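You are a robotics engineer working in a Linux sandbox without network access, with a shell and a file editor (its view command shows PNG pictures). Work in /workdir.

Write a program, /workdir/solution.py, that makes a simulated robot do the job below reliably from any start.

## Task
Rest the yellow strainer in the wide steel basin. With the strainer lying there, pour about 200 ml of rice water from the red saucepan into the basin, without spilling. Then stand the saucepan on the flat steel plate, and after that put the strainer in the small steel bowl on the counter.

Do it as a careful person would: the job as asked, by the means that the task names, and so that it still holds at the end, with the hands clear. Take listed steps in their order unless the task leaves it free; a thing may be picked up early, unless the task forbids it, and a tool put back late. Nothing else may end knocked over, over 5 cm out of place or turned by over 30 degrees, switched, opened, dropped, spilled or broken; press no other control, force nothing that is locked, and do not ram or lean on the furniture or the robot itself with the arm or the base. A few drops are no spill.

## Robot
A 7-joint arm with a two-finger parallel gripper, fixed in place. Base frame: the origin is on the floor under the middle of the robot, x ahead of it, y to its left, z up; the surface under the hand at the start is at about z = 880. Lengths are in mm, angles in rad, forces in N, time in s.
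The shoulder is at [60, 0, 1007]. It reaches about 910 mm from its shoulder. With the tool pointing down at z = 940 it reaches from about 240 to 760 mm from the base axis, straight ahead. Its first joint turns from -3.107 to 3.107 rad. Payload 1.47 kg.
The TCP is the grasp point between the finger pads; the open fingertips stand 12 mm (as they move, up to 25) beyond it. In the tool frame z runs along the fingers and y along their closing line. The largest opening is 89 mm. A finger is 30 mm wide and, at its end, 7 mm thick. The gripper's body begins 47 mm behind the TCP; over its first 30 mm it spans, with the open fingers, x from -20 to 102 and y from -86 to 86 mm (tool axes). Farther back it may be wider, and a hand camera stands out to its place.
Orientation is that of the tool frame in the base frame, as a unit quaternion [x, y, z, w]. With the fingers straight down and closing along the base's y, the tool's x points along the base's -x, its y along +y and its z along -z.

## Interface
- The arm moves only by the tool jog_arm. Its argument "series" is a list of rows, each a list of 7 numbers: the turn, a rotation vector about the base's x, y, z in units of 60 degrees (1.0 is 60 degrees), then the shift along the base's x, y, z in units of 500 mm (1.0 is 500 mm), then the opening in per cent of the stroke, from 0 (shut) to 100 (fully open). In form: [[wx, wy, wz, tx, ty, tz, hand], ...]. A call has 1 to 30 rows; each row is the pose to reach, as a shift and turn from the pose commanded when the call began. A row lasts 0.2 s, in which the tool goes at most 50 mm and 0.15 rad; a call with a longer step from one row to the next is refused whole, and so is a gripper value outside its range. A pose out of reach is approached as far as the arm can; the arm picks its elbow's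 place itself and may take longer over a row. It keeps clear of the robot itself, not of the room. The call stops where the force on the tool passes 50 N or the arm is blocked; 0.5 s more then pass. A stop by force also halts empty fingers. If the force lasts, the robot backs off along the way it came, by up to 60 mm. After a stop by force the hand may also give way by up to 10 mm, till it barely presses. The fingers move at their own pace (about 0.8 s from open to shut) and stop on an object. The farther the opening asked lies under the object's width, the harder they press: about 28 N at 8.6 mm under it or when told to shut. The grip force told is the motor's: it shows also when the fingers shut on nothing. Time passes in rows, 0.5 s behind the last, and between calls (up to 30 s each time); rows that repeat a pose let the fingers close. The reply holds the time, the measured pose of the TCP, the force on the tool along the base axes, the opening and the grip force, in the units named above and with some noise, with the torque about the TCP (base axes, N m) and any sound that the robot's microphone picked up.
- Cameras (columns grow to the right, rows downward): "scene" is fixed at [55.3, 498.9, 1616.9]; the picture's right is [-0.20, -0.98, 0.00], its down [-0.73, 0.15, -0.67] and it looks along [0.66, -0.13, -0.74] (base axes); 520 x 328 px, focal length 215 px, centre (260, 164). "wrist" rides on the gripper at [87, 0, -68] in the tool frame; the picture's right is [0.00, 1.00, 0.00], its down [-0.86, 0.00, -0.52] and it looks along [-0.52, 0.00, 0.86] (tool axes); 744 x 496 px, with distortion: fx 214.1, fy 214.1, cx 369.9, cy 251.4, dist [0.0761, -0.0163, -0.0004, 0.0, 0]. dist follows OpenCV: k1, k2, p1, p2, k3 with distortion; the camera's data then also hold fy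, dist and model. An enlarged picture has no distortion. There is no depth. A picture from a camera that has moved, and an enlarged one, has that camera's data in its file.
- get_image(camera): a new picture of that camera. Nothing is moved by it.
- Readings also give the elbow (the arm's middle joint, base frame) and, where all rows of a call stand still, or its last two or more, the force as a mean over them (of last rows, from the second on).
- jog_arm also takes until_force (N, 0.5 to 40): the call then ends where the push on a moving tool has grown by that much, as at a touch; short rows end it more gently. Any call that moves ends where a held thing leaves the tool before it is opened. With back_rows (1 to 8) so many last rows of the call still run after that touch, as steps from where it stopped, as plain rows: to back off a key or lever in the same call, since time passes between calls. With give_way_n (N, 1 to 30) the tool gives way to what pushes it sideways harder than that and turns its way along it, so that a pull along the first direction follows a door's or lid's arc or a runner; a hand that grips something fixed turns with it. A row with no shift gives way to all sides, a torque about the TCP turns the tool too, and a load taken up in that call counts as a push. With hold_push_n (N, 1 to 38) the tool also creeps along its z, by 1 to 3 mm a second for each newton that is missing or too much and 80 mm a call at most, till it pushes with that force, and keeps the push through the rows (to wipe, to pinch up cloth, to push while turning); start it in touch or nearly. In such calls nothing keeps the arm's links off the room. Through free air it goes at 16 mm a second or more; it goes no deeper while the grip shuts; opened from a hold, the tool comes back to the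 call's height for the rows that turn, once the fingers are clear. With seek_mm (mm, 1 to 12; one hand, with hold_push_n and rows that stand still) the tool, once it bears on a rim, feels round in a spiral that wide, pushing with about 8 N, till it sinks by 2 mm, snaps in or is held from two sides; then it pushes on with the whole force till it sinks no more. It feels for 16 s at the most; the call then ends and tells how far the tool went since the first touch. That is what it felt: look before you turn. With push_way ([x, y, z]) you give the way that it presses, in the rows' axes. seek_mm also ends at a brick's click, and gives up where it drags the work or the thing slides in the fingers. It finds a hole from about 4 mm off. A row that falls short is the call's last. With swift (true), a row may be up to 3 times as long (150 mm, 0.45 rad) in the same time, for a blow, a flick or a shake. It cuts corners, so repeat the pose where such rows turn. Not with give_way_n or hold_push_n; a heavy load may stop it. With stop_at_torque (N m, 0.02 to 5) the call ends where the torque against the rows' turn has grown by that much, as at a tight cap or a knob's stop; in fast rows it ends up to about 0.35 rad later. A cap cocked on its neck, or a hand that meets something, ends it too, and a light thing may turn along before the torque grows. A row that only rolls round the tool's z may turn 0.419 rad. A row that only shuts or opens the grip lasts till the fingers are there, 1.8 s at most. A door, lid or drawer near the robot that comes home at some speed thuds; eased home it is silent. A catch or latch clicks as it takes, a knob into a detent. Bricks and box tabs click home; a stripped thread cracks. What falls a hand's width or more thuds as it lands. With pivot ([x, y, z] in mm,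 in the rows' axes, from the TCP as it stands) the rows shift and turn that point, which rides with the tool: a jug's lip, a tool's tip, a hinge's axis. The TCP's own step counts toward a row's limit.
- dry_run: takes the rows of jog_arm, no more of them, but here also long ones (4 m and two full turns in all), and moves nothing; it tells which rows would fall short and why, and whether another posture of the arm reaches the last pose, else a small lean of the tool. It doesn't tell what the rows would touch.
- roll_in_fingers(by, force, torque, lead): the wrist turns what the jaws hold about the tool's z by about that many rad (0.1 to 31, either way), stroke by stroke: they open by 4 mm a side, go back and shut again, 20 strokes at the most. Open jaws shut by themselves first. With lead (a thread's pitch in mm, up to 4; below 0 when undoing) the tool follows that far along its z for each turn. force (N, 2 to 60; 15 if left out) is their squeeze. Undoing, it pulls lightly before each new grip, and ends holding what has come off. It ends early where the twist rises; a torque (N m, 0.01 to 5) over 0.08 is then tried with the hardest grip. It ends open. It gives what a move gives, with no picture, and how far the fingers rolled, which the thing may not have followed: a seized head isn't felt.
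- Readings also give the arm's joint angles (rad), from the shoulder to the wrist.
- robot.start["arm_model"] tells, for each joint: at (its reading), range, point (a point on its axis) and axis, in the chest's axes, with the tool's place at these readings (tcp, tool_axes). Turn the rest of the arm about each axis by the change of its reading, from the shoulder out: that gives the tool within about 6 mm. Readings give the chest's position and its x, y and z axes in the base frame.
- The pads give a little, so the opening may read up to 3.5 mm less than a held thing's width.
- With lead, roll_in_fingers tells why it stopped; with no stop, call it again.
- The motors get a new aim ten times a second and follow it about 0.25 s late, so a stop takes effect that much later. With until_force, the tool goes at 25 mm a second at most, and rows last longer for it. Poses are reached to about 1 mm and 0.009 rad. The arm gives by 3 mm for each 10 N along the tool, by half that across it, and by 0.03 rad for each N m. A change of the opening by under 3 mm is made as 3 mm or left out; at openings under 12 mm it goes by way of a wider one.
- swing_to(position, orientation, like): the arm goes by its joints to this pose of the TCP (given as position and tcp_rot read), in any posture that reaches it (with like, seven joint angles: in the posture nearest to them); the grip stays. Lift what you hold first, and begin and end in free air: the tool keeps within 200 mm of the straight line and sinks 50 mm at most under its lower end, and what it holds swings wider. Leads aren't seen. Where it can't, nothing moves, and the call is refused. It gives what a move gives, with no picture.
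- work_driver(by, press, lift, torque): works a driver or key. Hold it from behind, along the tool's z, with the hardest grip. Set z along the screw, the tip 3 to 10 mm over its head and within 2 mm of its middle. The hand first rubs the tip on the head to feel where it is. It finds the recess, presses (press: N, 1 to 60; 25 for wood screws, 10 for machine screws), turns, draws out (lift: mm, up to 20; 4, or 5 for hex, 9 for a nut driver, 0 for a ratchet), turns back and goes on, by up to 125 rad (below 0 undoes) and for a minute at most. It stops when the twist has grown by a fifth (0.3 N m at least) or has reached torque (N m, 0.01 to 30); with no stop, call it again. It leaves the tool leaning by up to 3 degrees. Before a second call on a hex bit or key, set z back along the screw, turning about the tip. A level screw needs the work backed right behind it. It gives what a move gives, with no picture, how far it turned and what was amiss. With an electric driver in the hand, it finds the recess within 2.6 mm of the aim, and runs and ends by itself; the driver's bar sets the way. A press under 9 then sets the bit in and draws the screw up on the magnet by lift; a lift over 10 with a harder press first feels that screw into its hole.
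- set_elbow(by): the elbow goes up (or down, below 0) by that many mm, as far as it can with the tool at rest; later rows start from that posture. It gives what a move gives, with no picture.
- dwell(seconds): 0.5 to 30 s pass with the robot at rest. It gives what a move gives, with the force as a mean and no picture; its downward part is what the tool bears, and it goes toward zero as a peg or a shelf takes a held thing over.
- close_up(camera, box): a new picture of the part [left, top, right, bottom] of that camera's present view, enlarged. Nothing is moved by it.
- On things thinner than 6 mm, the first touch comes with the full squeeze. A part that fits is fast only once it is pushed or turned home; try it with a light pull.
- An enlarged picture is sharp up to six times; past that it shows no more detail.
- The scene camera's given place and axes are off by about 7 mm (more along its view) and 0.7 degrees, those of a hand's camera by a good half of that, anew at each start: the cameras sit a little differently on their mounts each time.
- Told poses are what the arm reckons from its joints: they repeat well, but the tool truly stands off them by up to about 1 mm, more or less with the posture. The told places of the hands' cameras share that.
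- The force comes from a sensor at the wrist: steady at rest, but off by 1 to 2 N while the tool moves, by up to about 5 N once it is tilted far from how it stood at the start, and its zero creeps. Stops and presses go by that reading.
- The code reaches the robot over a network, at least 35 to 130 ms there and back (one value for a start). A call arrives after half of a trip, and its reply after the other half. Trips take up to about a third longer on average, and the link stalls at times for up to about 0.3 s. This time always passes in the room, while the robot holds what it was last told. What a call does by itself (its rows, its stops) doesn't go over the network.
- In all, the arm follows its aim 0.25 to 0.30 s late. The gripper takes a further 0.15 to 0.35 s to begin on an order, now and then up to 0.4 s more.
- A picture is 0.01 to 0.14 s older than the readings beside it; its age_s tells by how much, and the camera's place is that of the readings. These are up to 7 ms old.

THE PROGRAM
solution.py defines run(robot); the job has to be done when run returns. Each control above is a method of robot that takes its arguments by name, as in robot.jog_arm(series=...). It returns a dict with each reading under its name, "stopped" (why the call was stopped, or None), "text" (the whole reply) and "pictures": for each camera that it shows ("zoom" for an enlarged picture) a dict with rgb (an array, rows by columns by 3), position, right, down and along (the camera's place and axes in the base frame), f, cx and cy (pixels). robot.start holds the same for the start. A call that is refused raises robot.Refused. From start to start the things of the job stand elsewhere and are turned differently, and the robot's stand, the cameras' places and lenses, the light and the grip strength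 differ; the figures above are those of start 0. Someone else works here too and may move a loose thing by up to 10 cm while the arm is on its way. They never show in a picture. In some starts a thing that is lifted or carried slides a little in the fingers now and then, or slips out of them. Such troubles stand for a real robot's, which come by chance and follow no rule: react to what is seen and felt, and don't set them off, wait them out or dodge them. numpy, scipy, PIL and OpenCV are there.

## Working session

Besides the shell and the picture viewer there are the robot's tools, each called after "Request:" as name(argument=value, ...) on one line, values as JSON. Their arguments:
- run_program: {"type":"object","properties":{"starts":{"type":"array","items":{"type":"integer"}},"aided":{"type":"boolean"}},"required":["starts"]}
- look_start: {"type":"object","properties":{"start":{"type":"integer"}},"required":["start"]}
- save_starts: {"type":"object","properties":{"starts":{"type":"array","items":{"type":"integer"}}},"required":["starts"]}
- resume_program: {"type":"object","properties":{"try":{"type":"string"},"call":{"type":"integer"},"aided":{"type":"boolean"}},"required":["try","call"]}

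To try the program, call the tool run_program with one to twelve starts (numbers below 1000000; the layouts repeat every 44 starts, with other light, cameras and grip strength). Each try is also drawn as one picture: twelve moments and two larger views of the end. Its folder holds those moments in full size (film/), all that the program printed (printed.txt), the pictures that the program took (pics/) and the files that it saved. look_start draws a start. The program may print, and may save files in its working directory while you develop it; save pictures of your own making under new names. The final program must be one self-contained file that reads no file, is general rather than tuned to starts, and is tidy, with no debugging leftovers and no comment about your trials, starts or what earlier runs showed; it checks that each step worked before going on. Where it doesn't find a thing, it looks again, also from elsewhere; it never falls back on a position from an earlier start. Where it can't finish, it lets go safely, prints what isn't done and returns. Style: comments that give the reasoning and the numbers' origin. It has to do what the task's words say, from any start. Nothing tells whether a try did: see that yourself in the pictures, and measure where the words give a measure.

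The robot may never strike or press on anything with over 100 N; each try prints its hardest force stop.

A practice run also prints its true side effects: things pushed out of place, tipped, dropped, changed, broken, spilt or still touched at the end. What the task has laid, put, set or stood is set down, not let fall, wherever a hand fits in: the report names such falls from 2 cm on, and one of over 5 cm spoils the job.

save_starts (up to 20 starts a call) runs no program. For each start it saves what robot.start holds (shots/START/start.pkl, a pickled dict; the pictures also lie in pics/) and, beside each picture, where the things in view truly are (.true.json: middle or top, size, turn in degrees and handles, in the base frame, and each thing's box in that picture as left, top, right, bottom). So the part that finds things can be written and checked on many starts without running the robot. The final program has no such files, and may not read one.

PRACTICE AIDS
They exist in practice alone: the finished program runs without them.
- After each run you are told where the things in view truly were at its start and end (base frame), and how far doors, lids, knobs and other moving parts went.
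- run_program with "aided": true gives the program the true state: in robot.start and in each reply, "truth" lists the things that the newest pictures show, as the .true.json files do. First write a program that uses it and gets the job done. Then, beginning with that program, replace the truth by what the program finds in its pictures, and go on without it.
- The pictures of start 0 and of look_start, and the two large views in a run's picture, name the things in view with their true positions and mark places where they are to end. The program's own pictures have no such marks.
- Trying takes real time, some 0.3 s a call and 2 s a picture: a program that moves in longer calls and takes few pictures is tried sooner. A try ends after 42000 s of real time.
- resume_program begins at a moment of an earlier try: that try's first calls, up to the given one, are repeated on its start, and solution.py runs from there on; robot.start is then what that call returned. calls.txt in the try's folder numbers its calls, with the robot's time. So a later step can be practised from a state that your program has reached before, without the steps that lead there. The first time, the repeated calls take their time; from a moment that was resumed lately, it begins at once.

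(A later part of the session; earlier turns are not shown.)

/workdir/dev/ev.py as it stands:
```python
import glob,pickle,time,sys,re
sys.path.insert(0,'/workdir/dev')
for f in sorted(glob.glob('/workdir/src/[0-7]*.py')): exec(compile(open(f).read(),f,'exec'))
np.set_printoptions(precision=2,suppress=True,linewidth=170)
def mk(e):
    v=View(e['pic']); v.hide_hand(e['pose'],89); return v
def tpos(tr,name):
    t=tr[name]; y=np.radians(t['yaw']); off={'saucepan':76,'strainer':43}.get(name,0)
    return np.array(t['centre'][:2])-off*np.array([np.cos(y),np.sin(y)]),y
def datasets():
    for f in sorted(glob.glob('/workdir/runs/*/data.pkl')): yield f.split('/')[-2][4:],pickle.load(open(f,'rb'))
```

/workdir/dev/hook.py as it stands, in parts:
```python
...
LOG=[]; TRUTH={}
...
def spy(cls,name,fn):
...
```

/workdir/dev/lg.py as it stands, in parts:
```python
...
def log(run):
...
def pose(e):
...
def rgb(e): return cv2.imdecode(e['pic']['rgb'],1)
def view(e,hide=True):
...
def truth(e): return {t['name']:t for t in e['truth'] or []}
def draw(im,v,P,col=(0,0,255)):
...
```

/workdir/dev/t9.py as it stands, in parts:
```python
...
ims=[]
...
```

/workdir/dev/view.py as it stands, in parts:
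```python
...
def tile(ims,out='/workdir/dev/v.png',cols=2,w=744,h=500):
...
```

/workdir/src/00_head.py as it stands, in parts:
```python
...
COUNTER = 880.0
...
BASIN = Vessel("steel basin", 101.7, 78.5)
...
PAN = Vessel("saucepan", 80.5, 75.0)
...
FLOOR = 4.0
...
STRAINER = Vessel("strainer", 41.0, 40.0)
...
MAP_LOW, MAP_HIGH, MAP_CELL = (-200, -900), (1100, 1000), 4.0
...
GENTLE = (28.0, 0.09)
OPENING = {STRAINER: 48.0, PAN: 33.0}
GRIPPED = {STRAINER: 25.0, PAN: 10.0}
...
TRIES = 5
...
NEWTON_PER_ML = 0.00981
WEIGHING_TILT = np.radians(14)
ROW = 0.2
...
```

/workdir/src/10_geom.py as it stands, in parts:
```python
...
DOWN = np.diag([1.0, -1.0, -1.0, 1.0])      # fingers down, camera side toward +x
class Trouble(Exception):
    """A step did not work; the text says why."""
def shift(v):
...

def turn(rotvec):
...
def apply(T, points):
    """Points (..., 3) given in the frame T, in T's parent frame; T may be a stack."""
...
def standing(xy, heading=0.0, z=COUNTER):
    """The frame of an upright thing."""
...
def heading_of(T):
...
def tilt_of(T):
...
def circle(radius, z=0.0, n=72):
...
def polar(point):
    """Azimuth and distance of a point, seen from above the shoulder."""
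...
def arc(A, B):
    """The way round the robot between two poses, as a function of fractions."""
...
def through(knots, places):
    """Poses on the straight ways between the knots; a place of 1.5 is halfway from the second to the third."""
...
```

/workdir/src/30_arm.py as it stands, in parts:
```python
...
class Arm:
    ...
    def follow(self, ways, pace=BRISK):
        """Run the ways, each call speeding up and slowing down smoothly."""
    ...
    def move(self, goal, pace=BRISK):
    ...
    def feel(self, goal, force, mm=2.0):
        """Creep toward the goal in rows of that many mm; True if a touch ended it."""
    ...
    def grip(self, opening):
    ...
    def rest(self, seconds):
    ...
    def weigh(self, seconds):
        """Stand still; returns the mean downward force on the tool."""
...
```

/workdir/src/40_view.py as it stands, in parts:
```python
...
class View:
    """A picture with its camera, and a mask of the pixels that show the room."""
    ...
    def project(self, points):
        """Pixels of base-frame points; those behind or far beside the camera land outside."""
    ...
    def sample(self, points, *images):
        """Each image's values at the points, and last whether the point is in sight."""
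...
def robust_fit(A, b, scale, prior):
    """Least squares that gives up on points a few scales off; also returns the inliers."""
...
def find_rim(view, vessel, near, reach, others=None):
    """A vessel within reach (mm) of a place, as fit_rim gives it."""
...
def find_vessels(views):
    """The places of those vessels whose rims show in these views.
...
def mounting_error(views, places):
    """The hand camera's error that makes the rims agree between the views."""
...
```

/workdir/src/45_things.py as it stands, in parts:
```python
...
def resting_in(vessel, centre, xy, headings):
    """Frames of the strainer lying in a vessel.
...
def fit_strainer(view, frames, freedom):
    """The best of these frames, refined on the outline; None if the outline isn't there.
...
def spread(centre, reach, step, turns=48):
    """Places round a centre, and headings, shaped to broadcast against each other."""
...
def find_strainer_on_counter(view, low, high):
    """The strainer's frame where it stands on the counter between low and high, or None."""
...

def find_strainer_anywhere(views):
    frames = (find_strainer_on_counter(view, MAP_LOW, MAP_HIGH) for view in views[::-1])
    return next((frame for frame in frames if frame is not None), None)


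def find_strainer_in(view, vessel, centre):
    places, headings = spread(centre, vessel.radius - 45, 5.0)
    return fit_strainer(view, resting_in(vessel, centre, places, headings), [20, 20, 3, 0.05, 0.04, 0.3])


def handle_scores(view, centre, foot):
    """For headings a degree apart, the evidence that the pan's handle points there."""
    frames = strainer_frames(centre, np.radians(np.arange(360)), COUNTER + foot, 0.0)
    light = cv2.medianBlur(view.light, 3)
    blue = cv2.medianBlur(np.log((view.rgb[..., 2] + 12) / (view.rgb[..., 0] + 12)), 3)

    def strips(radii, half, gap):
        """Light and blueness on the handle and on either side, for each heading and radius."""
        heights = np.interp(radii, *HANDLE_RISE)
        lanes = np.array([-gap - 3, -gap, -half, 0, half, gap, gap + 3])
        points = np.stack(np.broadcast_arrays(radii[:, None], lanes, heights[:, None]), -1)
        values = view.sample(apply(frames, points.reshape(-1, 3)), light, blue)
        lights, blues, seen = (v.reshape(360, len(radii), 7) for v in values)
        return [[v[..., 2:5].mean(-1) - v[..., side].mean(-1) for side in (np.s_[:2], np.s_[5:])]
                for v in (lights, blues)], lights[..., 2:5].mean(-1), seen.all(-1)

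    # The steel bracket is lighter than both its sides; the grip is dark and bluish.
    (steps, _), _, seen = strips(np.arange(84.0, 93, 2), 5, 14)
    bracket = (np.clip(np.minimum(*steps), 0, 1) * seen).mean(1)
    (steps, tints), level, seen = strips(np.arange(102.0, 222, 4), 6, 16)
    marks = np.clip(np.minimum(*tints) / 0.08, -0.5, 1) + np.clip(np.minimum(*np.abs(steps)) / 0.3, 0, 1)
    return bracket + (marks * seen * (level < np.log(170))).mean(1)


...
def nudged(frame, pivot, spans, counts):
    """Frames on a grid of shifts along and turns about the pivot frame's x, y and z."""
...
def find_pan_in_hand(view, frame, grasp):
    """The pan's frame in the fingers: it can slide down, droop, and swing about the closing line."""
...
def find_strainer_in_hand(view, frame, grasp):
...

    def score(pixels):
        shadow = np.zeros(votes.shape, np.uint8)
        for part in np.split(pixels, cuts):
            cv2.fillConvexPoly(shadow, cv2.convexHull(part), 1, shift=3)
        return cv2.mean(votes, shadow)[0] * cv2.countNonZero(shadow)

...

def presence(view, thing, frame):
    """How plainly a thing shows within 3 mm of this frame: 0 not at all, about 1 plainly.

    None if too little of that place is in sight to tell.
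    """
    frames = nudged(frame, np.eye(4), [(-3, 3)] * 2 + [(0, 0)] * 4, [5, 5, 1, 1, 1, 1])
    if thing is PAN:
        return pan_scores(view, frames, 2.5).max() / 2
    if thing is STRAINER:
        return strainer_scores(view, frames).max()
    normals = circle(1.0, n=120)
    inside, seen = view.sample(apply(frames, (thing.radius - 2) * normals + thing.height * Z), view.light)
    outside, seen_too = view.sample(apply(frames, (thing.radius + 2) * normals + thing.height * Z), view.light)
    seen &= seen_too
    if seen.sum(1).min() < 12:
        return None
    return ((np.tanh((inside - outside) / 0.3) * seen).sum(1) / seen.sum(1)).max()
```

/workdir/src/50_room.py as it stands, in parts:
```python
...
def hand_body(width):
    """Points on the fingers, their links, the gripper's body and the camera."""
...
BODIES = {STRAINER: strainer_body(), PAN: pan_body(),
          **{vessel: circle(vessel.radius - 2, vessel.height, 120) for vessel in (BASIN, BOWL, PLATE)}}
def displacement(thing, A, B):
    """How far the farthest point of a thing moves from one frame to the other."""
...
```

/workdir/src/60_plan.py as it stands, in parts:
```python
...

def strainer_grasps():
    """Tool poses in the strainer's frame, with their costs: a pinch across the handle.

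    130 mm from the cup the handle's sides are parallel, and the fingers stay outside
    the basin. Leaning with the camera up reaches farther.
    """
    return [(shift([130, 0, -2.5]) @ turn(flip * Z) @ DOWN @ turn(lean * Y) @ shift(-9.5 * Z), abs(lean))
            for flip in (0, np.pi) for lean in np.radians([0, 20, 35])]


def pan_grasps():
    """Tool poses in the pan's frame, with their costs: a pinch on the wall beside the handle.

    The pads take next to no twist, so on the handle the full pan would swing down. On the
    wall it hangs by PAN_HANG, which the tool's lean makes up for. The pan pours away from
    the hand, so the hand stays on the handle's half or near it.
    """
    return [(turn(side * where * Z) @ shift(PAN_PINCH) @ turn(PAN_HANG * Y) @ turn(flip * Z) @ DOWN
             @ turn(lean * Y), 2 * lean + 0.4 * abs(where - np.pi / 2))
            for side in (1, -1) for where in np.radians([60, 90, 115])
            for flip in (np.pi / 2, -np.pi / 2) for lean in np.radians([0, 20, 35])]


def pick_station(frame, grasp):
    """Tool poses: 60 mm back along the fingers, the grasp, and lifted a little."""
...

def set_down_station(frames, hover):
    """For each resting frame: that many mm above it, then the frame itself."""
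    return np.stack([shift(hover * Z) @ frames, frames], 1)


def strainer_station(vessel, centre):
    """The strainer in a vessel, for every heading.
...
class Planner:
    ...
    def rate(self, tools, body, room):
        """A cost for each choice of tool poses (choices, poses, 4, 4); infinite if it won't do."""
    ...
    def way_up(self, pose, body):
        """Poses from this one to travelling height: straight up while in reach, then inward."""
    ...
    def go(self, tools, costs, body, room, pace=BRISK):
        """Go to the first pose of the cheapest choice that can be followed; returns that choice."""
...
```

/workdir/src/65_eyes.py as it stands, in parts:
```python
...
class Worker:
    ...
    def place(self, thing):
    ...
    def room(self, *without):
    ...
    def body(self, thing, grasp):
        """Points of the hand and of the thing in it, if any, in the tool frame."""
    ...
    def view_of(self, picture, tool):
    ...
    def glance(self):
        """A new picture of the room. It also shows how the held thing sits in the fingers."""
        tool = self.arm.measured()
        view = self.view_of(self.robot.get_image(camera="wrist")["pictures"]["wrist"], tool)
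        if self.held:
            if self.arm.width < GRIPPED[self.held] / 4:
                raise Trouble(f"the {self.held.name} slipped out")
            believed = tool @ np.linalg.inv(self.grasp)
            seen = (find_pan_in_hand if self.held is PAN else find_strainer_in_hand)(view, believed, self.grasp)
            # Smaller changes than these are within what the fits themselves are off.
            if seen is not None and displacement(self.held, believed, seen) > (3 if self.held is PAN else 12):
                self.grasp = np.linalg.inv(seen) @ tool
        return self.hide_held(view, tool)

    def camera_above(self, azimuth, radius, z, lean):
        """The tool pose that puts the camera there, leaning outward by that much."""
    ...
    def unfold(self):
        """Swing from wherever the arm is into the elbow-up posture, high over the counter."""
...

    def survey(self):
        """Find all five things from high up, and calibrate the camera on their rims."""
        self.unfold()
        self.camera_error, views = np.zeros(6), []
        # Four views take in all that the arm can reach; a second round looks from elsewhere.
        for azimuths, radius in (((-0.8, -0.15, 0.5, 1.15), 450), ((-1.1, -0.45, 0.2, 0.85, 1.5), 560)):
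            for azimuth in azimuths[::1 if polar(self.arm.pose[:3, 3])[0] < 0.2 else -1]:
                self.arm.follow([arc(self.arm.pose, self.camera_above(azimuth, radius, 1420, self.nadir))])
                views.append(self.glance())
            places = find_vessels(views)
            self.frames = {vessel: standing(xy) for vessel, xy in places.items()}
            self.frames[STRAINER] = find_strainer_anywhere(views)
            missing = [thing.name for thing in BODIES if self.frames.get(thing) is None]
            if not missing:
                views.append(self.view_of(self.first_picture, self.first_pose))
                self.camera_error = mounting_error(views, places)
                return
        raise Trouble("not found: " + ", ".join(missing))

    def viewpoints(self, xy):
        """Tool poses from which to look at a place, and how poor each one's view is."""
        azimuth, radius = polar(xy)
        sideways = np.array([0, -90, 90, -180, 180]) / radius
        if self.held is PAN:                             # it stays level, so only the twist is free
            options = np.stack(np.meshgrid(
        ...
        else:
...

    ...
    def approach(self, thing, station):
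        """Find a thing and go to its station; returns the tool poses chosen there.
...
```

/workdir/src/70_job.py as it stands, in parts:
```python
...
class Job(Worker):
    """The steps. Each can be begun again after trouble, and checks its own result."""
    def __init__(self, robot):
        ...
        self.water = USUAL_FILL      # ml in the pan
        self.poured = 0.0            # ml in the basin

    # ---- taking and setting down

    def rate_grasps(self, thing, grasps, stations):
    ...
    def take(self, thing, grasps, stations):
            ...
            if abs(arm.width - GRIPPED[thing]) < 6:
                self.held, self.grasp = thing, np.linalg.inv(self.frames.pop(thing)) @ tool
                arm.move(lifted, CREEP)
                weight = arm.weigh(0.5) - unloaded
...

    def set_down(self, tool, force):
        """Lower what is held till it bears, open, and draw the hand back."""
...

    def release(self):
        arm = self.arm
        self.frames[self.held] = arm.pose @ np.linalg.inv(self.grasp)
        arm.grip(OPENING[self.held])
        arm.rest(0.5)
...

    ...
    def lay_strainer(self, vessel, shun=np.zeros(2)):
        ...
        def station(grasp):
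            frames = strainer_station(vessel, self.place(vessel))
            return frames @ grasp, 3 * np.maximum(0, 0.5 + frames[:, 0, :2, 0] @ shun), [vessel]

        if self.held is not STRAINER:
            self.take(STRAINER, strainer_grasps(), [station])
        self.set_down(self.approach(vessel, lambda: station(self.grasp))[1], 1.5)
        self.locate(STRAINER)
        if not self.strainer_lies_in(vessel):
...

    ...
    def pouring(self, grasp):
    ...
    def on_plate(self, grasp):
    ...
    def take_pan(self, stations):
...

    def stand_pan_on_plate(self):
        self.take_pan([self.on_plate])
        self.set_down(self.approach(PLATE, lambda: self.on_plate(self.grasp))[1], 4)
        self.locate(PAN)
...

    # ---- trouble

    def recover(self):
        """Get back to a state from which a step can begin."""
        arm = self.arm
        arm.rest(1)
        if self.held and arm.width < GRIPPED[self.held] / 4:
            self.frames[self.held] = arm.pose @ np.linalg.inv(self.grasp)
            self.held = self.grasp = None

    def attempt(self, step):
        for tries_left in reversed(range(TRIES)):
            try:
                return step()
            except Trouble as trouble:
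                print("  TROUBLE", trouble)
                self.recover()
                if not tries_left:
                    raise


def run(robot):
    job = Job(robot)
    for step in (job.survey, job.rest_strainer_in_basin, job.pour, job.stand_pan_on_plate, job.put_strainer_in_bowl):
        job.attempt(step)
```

View /workdir/dev/v.png

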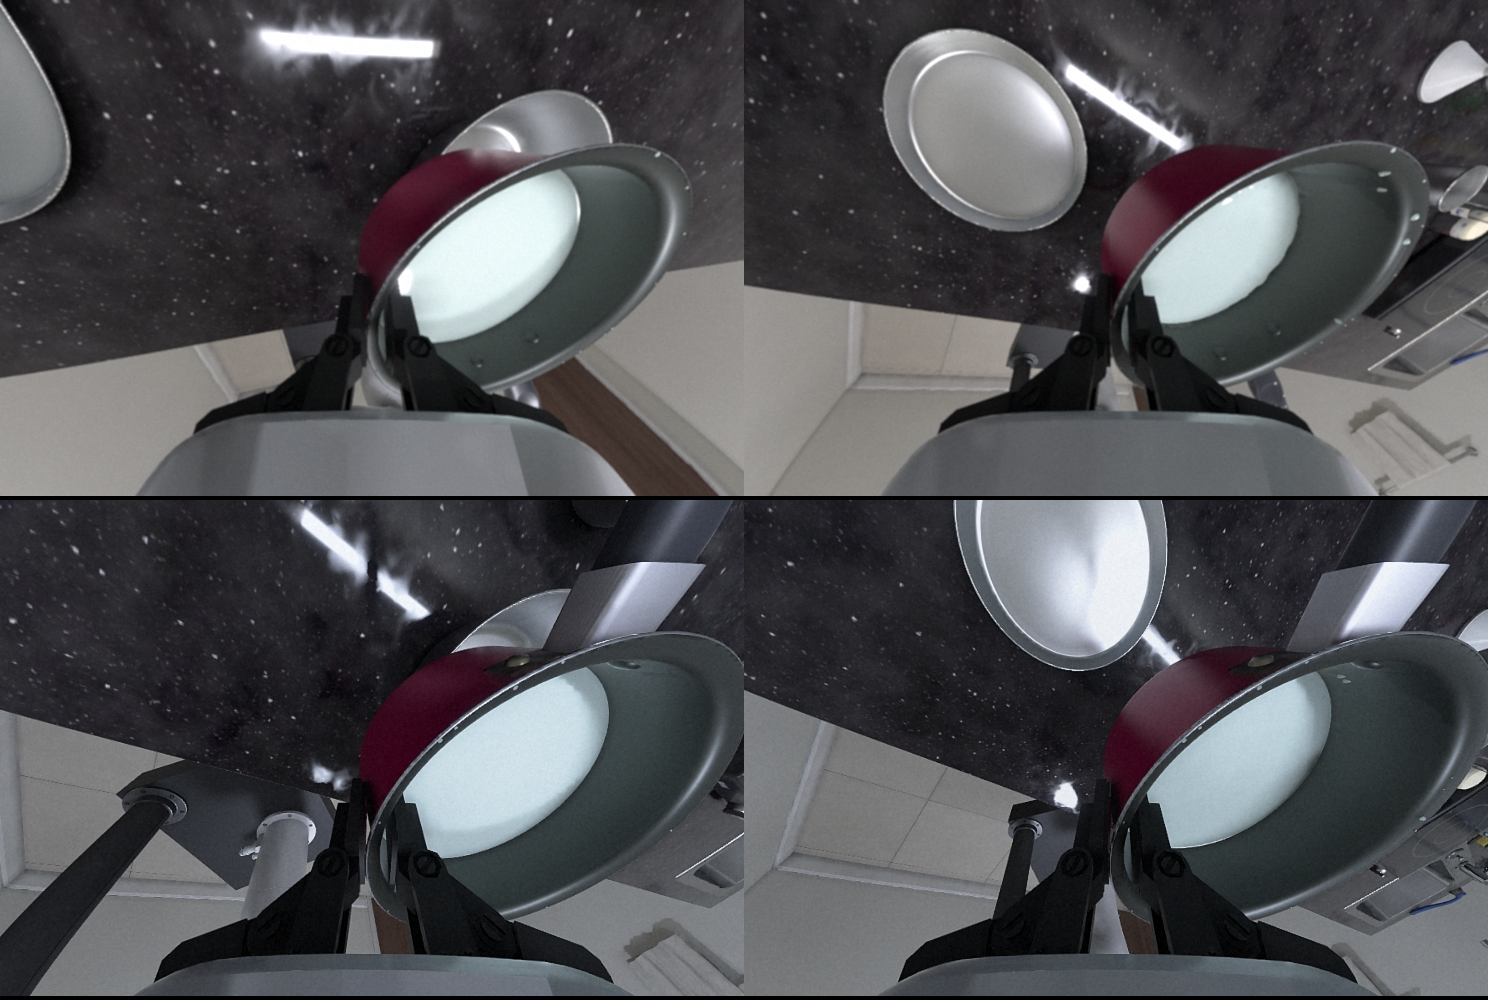

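```bash
cd /workdir && cat > dev/level.py <<'E'
def inner(z): return np.interp(z,[3,68],[69.3,73.2])
def freeboard(v,F,show=None):
    """water level above the pan's foot, from rim edge and water edge on the far wall"""
    eye=apply(np.linalg.inv(F),v.position); n=circle(1.0,n=180)
    zs=np.arange(8,58,0.2)
    P=n[:,None]*inner(zs)[None,:,None]+zs[None,:,None]*Z
    # visible through the mouth
    t=(75-P[...,2])/(eye[2]-P[...,2]); M=P+(eye-P)*t[...,None]; vis=np.linalg.norm(M[...,:2],axis=-1)<72
    facing=((eye-P)*-n[:,None]).sum(-1)/np.linalg.norm(eye-P,axis=-1)
    g,seen=v.sample(apply(F,P),v.rgb[...,1]); ok=(vis&seen&(facing>0.3))
    g=cv2.GaussianBlur(g,(0,0),sigmaX=2,sigmaY=0.01)
    d=(g[:,:-10]-g[:,10:])*(ok[:,:-10]&ok[:,10:]); b=d.argmax(1); good=(d.max(1)>0.5*np.percentile(d.max(1),90))&(d.max(1)>10)
    if good.sum()<10: return None
    z=zs[5:-5][b][good]
    return np.median(z),z.std(),good.sum()
E
cat > dev/t11.py <<'E'
exec(open('/workdir/dev/lg.py').read().split("if __name__")[0]); exec(open('/workdir/dev/level.py').read())
for run in sys.argv[1].split(','):
  L=log(run)
  for i,e in enumerate(L):
    if 'pic' not in e or e['job']['held']=='saucepan' or not e['job']['err'].any(): continue
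    t=truth(e).get('saucepan')
    if not t: continue
    v=view(e); p,y=tpos(truth(e),'saucepan'); foot=t['foot_top_z'][0]-880
    d=np.linalg.norm(v.position-np.r_[p,950])
    if d>480: continue
    f=find_rim(v,PAN._replace(height=75+foot),p,10)
    if not f: continue
    r=freeboard(v,standing(f[0],y,880+foot))
    if r: print(run,i,f'd{d:.0f} foot{foot:.0f} level {r[0]:.1f} sd {r[1]:.1f} n{r[2]}')
E
python3 dev/t11.py 018_start0,018_start2,018_start3
```

```text
018_start0 36 d459 foot0 level 36.6 sd 1.0 n55
018_start0 42 d182 foot0 level 38.8 sd 0.3 n67
018_start0 95 d342 foot4 level 25.8 sd 0.9 n31
018_start2 10 d330 foot0 level 37.6 sd 6.1 n17
018_start2 26 d419 foot0 level 38.4 sd 0.4 n59
018_start2 37 d401 foot0 level 38.4 sd 0.3 n62
018_start2 40 d333 foot0 level 38.4 sd 0.9 n42
018_start2 43 d173 foot0 level 38.2 sd 1.5 n68
018_start3 48 d452 foot0 level 36.0 sd 1.4 n43
018_start3 51 d333 foot0 level 38.2 sd 1.0 n35
018_start3 54 d170 foot0 level 38.6 sd 0.2 n68
018_start3 98 d332 foot4 level 48.6 sd 1.6 n28
```

```bash
cd /workdir && cat > dev/t12.py <<'E'
exec(open('/workdir/dev/lg.py').read().split("if __name__")[0])
def inner(z): return np.interp(z,[3,68],[69.3,73.2])
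def level(v,F):
    eye=apply(np.linalg.inv(F),v.position); n=circle(1.0,n=180)
    zs=np.arange(8,58,0.2)
    P=n[:,None]*inner(zs)[None,:,None]+zs[None,:,None]*Z
    t=(75-P[...,2])/(eye[2]-P[...,2]); M=P+(eye-P)*t[...,None]; vis=np.linalg.norm(M[...,:2],axis=-1)<72
    g,seen=v.sample(apply(F,P),v.rgb[...,1]); ok=(vis&seen)
    g=cv2.GaussianBlur(g,(0,0),sigmaX=2,sigmaY=0.01)
    d=(g[:,:-10]-g[:,10:])*(ok[:,:-10]&ok[:,10:]); b=d.argmax(1); good=(d.max(1)>0.5*np.percentile(d.max(1),90))&(d.max(1)>10)
    z=zs[5:-5][b][good]; E=n[good]*inner(z)[:,None]+z[:,None]*Z
    zw=(apply(F,E)[:,2]-F[2,3])/F[2,2]
    s,inl=robust_fit(np.c_[np.ones(len(z)),n[good,:2]],zw-np.median(zw),0.4,[1e-3,1e-3,1e-3])
    return np.median(zw),zw.std(),good.sum(),np.median(zw)+s[0],np.degrees(s[1:]/71),E
ims=[]
for run in sys.argv[1].split(','):
  L=log(run)
  for i,e in enumerate(L):
    if 'pic' not in e or e['job']['held']!='saucepan': continue
    v=view(e); G=e['job']['grasp']; F=find_pan_in_hand(v,pose(e)@np.linalg.inv(G),G)
    if F is None: print(run,i,None); continue
    r=level(v,F); print(run,i,f'tilt {np.degrees(tilt_of(F)):.1f} level {r[0]:.1f} sd {r[1]:.1f} n{r[2]} plane {r[3]:.1f}',r[4].round(1))
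E
python3 dev/t12.py 018_start0,018_start2,018_start3
```

```text
018_start0 49 tilt 0.1 level 36.6 sd 0.5 n68 plane 36.0 [0.8 0. ]
018_start0 55 tilt 0.3 level 37.0 sd 0.7 n68 plane 36.9 [ 0.8 -0.5]
018_start0 58 tilt 0.7 level 36.4 sd 0.4 n68 plane 37.8 [-0.8 -1.2]
018_start0 60 tilt 0.1 level 36.4 sd 0.4 n69 plane 37.8 [-1.1 -0.8]
018_start0 78 tilt 1.1 level 22.9 sd 0.6 n63 plane 23.8 [-0.8  0.4]
018_start0 83 tilt 2.1 level 23.2 sd 1.1 n74 plane 24.1 [-1.1  0.6]
018_start0 85 tilt 0.2 level 21.6 sd 1.8 n73 plane 20.3 [ 1.5 -0.4]
018_start2 50 tilt 0.6 level 36.1 sd 0.4 n65 plane 36.1 [-0.5  0.1]
018_start2 55 tilt 1.3 level 37.7 sd 1.1 n67 plane 35.3 [-1.7 -1.6]
018_start2 58 tilt 1.1 level 35.3 sd 0.5 n68 plane 35.7 [-0.5  0.5]
018_start2 60 tilt 0.4 level 36.2 sd 0.5 n69 plane 36.1 [ 0.6 -0.2]
018_start2 76 tilt 0.7 level 25.7 sd 2.1 n66 plane 27.7 [-0.3  2. ]
018_start2 81 tilt 2.1 level 24.9 sd 3.0 n49 plane 16.6 [ 2.3 -6.7]
018_start2 83 tilt 0.5 level 24.6 sd 1.3 n46 plane 16.4 [-0.2 -7.7]
018_start3 61 tilt 0.2 level 35.6 sd 0.4 n63 plane 35.8 [ 0.4 -0.4]
018_start3 64 tilt 0.6 level 34.8 sd 0.5 n69 plane 34.8 [ 0.6 -0.1]
018_start3 67 tilt 0.2 level 35.7 sd 0.8 n67 plane 35.5 [1. 0.]
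018_start3 85 tilt 0.3 level 28.7 sd 1.5 n60 plane 26.3 [0.  2.6]
018_start3 88 tilt 0.6 level 28.4 sd 4.8 n66 plane 21.6 [6.  3.9]
018_start3 90 tilt 0.4 level 20.5 sd 4.1 n60 plane 31.8 [  0.1 -11.8]
```

```bash
cd /workdir && python3 - <<'E'
import sys; sys.argv=['x','018_start3']
exec(open('dev/t12.py').read().split("ims=[]")[0])
ims=[]
for r,idx in [('018_start3',(67,85,90)),('018_start2',(76,))]:
    L=log(r)
    for i in idx:
        e=L[i]; v=view(e); G=e['job']['grasp']; F=find_pan_in_hand(v,pose(e)@np.linalg.inv(G),G); im=bgr(e)
        draw(im,v,apply(F,level(v,F)[-1])); draw(im,v,apply(F,circle(80.5,74.4)),(0,255,0)); ims.append(im)
tile(ims)
E
```

```text
(no output)
```

View /workdir/dev/v.png

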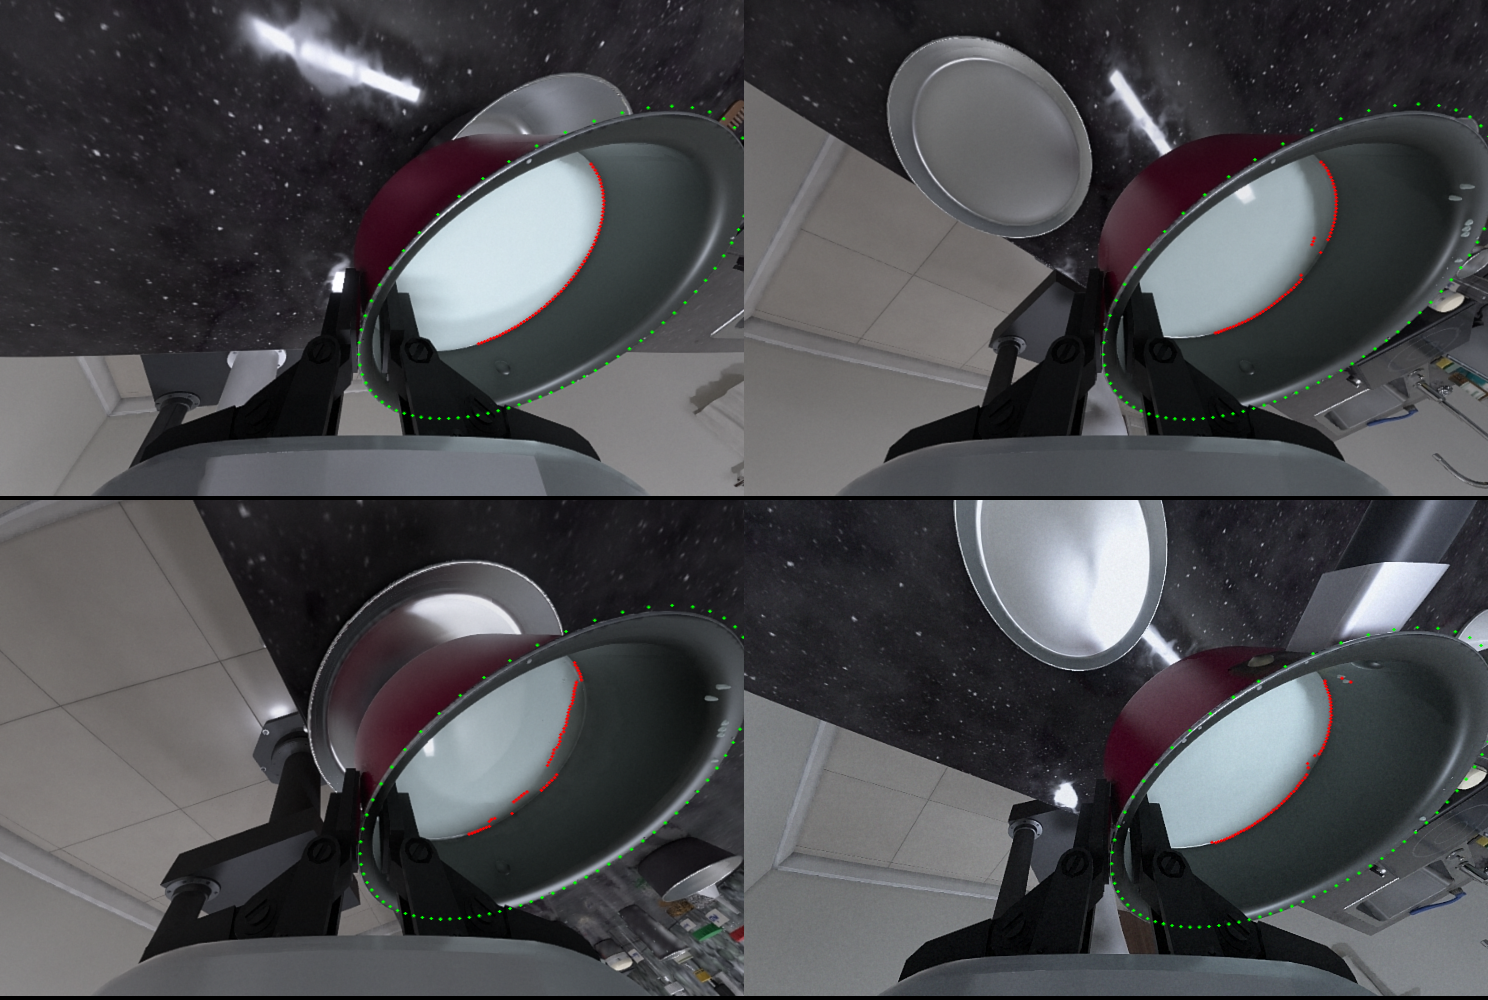

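```bash
cd /workdir
python3 - <<'E'
s=open('src/45_things.py').read()
old=s[s.index("    def score(pixels):"):s.index("def presence")]
new='''    def scores_of(frames):
        """The share of the picture's yellow that each frame covers, less what else it covers."""
        scores = []
        for pixels in (4 * view.project(apply(frames, np.concatenate(parts)))).astype(np.int32):
            shadow = np.zeros(votes.shape, np.uint8)
            for part in np.split(pixels, cuts):
                cv2.fillConvexPoly(shadow, cv2.convexHull(part), 1, shift=3)
            scores.append(cv2.mean(votes, shadow)[0] * cv2.countNonZero(shadow))
        return np.array(scores) / (votes[votes > 0].sum() + 1)

    best, pinch = frame, shift(grasp[0, 3] * X)
    for slide, swing, counts in ((12, (-1.4, 0.4), (5, 31)), (6, (-0.09, 0.09), (7, 13))):
        frames = nudged(best, pinch, [(-slide, slide), *[(0, 0)] * 3, swing, (0, 0)],
                        [counts[0], 1, 1, 1, counts[1], 1])
        # Between the fingers many frames look alike; the least change wins then.
        scores = scores_of(frames) - [displacement(STRAINER, frame, F) / 400 for F in frames]
        best = frames[scores.argmax()]
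    return best if scores.max() > max(0.3, scores_of(frame[None])[0] + 0.03) else None


'''
s=s.replace(old,new); open('src/45_things.py','w').write(s)
E
python3 dev/t9.py 018_start0,018_start1,018_start2,018_start3,017_start17,016_start4
```

```text
018_start0 23 None
018_start0 26 None
018_start0 29 None
018_start0 107 side -0.8 swing 1 slide -2 err [-0.  1. -0.] tilt 17 18 0.0s
018_start0 110 side -0.8 swing -1 slide 2 err [-2.  1.  1.] tilt 3 0 0.0s
018_start0 115 side -0.8 swing -5 slide 2 err [0. 2. 0.] tilt 5 7 0.0s
018_start0 117 side -0.8 swing -5 slide 2 err [0. 1. 1.] tilt 1 3 0.0s
018_start1 25 None
018_start1 28 side 1.0 swing -30 slide 6 err [ 9.  6. 14.] tilt 39 37 0.0s
018_start1 31 side 1.0 swing -36 slide 5 err [ 5. 11. 16.] tilt 54 48 0.0s
018_start1 36 side 1.0 swing -28 slide 4 err [ 8.  5. 12.] tilt 37 35 0.0s
018_start1 39 side 1.0 swing -28 slide 8 err [ 5.  9. 17.] tilt 46 44 0.0s
018_start1 44 side 1.0 swing -26 slide 4 err [ 8.  4. 12.] tilt 35 34 0.0s
018_start1 47 side 1.0 swing -26 slide 4 err [ 4.  6. 14.] tilt 45 43 0.0s
018_start1 52 side 1.0 swing -29 slide 6 err [10.  5. 13.] tilt 38 35 0.0s
018_start1 55 side 1.0 swing -36 slide -3 err [3. 5. 8.] tilt 54 49 0.0s
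018_start1 60 side 1.0 swing -30 slide 4 err [ 9.  5. 12.] tilt 40 38 0.0s
018_start1 63 side 1.0 swing -32 slide 6 err [ 7. 11. 14.] tilt 51 47 0.0s
018_start2 23 None
018_start2 26 None
018_start2 29 None
018_start2 107 side 1.0 swing -0 slide -8 err [-8. -1. -5.] tilt 18 19 0.0s
018_start2 110 side 1.0 swing -0 slide -8 err [-6. -4. -5.] tilt 16 17 0.0s
018_start2 115 side 1.0 swing -0 slide -10 err [ 9. -6.  3.] tilt 1 6 0.0s
018_start3 31 None
018_start3 37 side 0.8 swing -0 slide -2 err [-1.  1. -0.] tilt 25 25 0.0s
018_start3 40 None
018_start3 111 None
018_start3 116 None
018_start3 121 NoneTraceback (most recent call last):
  File "/workdir/dev/t9.py", line 4, in <module>
    L=log(run); G=None
  File "<string>", line 4, in log
IndexError: list index out of range
```

```bash
cd /workdir && python3 - <<'E'
s=open('src/60_plan.py').read()
old=s[s.index("def strainer_grasps"):s.index("def pan_grasps")]
new='''def strainer_grasps():
    """Tool poses in the strainer's frame, with their costs: a pinch across the handle.

    130 mm from the cup the handle's sides are parallel, and the fingers stay outside
    the basin. Best is the camera on the cup's side and leaning back, where it sees the
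    whole strainer; the other way round is for a handle that is otherwise out of reach.
    """
    return [(shift([130, 0, -2.5]) @ turn(flip * Z) @ DOWN @ turn(np.radians(lean) * Y) @ shift(-9.5 * Z), cost)
            for flip, lean, cost in ((np.pi, 20, 0), (np.pi, 35, 0), (np.pi, 0, 1),
                                     (0, 0, 3), (0, 20, 3.3), (0, 35, 3.6))]


'''
s=s.replace(old,new); open('src/60_plan.py','w').write(s)

s=open('src/65_eyes.py').read()
s=s.replace('''            # Smaller changes than these are within what the fits themselves are off.
            if seen is not None and displacement(self.held, believed, seen) > (3 if self.held is PAN else 12):''','''            # Smaller changes than these are within what the fits themselves are off.
            if seen is not None and displacement(self.held, believed, seen) > (3 if self.held is PAN else 10):''')
old=s[s.index("    def survey"):s.index("    def viewpoints")]
new='''    def survey(self):
        """Find the five things from high up. The first time, calibrate the camera on their rims."""
        self.unfold()
        first, views = not self.frames, []
        # Four views take in all that the arm can reach; a second round looks from elsewhere.
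        for azimuths, radius in (((-0.8, -0.15, 0.5, 1.15), 450), ((-1.1, -0.45, 0.2, 0.85, 1.5), 560)):
            for azimuth in azimuths[::1 if polar(self.arm.pose[:3, 3])[0] < 0.2 else -1]:
                self.arm.follow([arc(self.arm.pose, self.camera_above(azimuth, radius, 1420, self.nadir))])
                views.append(self.glance())
            places = find_vessels(views)
            found = {vessel: standing(xy) for vessel, xy in places.items()}
            found[STRAINER] = find_strainer_anywhere(views, places)
            # Later on things may hide each other; those keep the place where they were last seen.
            frames = {**self.frames, **{thing: frame for thing, frame in found.items() if frame is not None}}
            missing = [thing.name for thing in BODIES if thing not in frames]
            if not missing:
                self.frames = frames
                if first:
                    views.append(self.view_of(self.first_picture, self.first_pose))
                    self.camera_error = mounting_error(views, places)
                return
        raise Trouble("these are not to be seen: " + ", ".join(missing))

'''
s=s.replace(old,new); open('src/65_eyes.py','w').write(s)

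s=open('src/45_things.py').read()
old=s[s.index("def find_strainer_anywhere"):s.index("def handle_scores")]
new='''def find_strainer_in(view, vessel, centre):
    places, headings = spread(centre, vessel.radius - 45, 5.0)
    return fit_strainer(view, resting_in(vessel, centre, places, headings), [20, 20, 3, 0.05, 0.04, 0.3])


def find_strainer_anywhere(views, places):
    """The strainer's frame, on the counter or else in one of the vessels at these places, or None."""
    frames = chain((find_strainer_on_counter(view, MAP_LOW, MAP_HIGH) for view in views[::-1]),
                   (find_strainer_in(view, *place) for view in views for place in places.items()))
    return next((frame for frame in frames if frame is not None), None)


'''
s=s.replace(old,new); open('src/45_things.py','w').write(s)
open('src/00_head.py','a').write('from itertools import chain\n')

s=open('src/70_job.py').read()
s=s.replace('''        self.poured = 0.0            # ml in the basin
''','''        self.poured = 0.0            # ml in the basin
        self.origin = None           # where the held thing stood
        self.pan_side = np.zeros(2)  # the direction from the basin to where the pan will be held
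''')
s=s.replace('''                self.held, self.grasp = thing, np.linalg.inv(self.frames.pop(thing)) @ tool
''','''                self.origin = self.frames.pop(thing)
                self.held, self.grasp = thing, np.linalg.inv(self.origin) @ tool
''')
old=s[s.index("    def set_down"):s.index("    def release")]
new='''    def set_down(self, tool):
        """Lower what is held till it bears, open, and draw the hand back."""
        arm, (force, leeway) = self.arm, SETTING_DOWN[self.held]
        if arm.feel(shift(leeway * Z) @ tool, force + 1.5, mm=5):
            if self.held is STRAINER:
                self.allow_for_droop()
            arm.move(shift(20 * Z) @ arm.pose, GENTLE)
            raise Trouble(f"the {self.held.name} met something on the way down")
        arm.feel(shift(-leeway * Z) @ tool, force, mm=1.5)
        self.release()

    def allow_for_droop(self):
        """The strainer met the floor early, so it has swung down that far, unseen behind the fingers."""
        frames = nudged(self.held_frame(), shift(self.grasp[0, 3] * X),
                        [(0, 0)] * 4 + [(0, -0.9), (0, 0)], [1, 1, 1, 1, 46, 1])
        lowest = apply(frames, BODIES[STRAINER])[..., 2].min(1)
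        self.grasp = np.linalg.inv(frames[np.abs(lowest - COUNTER - FLOOR).argmin()]) @ self.arm.pose

    def held_frame(self):
        return self.arm.pose @ np.linalg.inv(self.grasp)

'''
s=s.replace(old,new)
s=s.replace("self.frames[self.held] = arm.pose @ np.linalg.inv(self.grasp)\n        arm.grip(OPENING","self.frames[self.held] = self.held_frame()\n        arm.grip(OPENING")
s=s.replace("lambda: station(self.grasp))[1], 1.5)","lambda: station(self.grasp))[1])").replace("self.on_plate(self.grasp))[1], 4)","self.on_plate(self.grasp))[1])")
s=s.replace('''            frames = strainer_station(vessel, self.place(vessel))
            return frames @ grasp, 3 * np.maximum(0, 0.5 + frames[:, 0, :2, 0] @ shun), [vessel]
''','''            frames = strainer_station(vessel, self.place(vessel))
            costs = 3 * np.maximum(0, 0.5 + frames[:, 0, :2, 0] @ shun)
            if vessel is BASIN:                          # it has to be taken from there again
                picks = np.array([pick_station(frame, strainer_grasps()[0][0]) for frame in frames[:, 1]])
                costs += np.minimum(2, self.planner.rate(picks, hand_body(OPENING[STRAINER]), self.room(STRAINER)))
            return frames @ grasp, costs, [vessel]
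''')
old=s[s.index("    # ---- trouble"):]
new='''    # ---- trouble

    def recover(self):
        """Get back to a state from which a step can begin."""
        arm = self.arm
        arm.rest(1)
        if self.held and arm.width < GRIPPED[self.held] / 4:
            frame, thing = self.held_frame(), self.held
            self.frames[thing] = standing(frame[:2, 3], heading_of(frame), COUNTER + 40 * (thing is STRAINER))
            self.held = self.grasp = None
            arm.grip(OPENING[thing])

    def empty_hand(self):
        """Put what is held back where it was taken from, and raise the hand."""
        if self.held:
            below = [thing for thing in self.frames if np.linalg.norm(self.place(thing) - self.origin[:2, 3]) < 60]
            self.set_down(self.go(set_down_station(self.origin[None], 90) @ self.grasp, 0.0, below)[1])
        poses = self.planner.way_up(shift(100 * Z) @ self.arm.pose, self.body(None, None))
        self.arm.move(poses[-1], GENTLE)

    def attempt(self, step):
        """Try a step again after trouble; after every second failure, begin afresh with a survey."""
        for failures in range(TRIES):
            try:
                if failures:
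                    self.recover()
                if failures in (2, 4) and self.frames:
                    self.empty_hand()
                    self.survey()
                return step()
            except Trouble as trouble:
                print("  TROUBLE", trouble)
                last = trouble
        raise last


def run(robot):
    job = Job(robot)
    for step in (job.survey, job.rest_strainer_in_basin, job.pour, job.stand_pan_on_plate, job.put_strainer_in_bowl):
        job.attempt(step)
'''
s=s.replace(old,new); open('src/70_job.py','w').write(s)
open('src/00_head.py','a').write('SETTING_DOWN = {STRAINER: (1.5, 22), PAN: (4.0, 11)}\n')
E
cat >> dev/hook.py <<'E'
exec(open('/workdir/dev/level.py').read())
def scene_level(j,tag):
    """dev: water level in the standing pan by the scene camera"""
    try:
        F=j.frames[PAN]; v0=View(j.robot.start['pictures']['scene']); u=v0.project(apply(F,[0,0,60])); h=max(28,130*v0.focal[0]/np.linalg.norm(F[:3,3]-v0.position))
        o=j.robot.close_up(camera='scene',box=[int(max(0,u[0]-h*1.3)),int(max(0,u[1]-h)),int(min(519,u[0]+h*1.3)),int(min(327,u[1]+h))]); v=View(o['pictures']['zoom']); LOG[-1]['tag']=tag; LOG[-1]['F']=F
        foot=F[2,3]-880; f=find_rim(v,PAN._replace(height=75+foot),F[:2,3],35); r=freeboard(v,standing(f[0],0,F[2,3])); LEV.append(f'{tag} {r[0]:.1f}~{r[1]:.1f}/{r[2]}')
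    except Exception as x: LEV.append(f'{tag} ?')
LEV=[]
spy(Job,'survey',lambda j,r: scene_level(j,'L0'))
spy(Job,'put_strainer_in_bowl',lambda j,r: (scene_level(j,'L1'),print('LEVEL',*LEV,f'weighed {j.poured:.0f}')))
E
cat > dev/exp_flow.py <<'E'
def _pour(self):
    arm=self.arm
    self.take_pan([self.pouring, self.on_plate])
    self.tilts=lambda: np.r_[0,np.linspace(WEIGHING_TILT,np.radians(46),5)]
    tools, tilts = self.approach(BASIN, lambda: self.pouring(self.grasp)), self.tilts()
    def tilt(begin, end, rate, hold=0):
        rows = int(np.ceil(np.degrees(abs(end - begin)) / rate / ROW))
        angles = np.r_[np.full(round(hold / ROW), begin), np.linspace(begin, end, max(rows, 1) + 1)[1:]]
        arm.run(through(tools, np.interp(angles, tilts, np.arange(len(tilts)))))
    tilt(0,WEIGHING_TILT,8); w0=w=arm.weigh(2); self.robot.get_image(camera='wrist')
    for a in (31,36,41):
        a=np.radians(a); tilt(WEIGHING_TILT,a-0.1,9); tilt(a-0.1,a,3); t0=self.robot.clock; S=[]
        for k in range(9): x=arm.weigh(0.5 if k<6 else 1.5); S.append((self.robot.clock-t0,x))
        self.robot.get_image(camera='wrist')
        tilt(a,WEIGHING_TILT,12); w=arm.weigh(2); self.robot.get_image(camera='wrist')
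        print(round(np.degrees(a)),'cum',round((w0-w)/NEWTON_PER_ML),' '.join(f'{t:.1f}:{(x-S[-1][1])/NEWTON_PER_ML:.0f}' for t,x in S))
    self.poured=(w0-w)/NEWTON_PER_ML
    tilt(WEIGHING_TILT,0,8)
Job.pour=_pour
E
dev/build.sh dev/hook.py dev/exp_flow.py
```

```text
1598 solution.py
```

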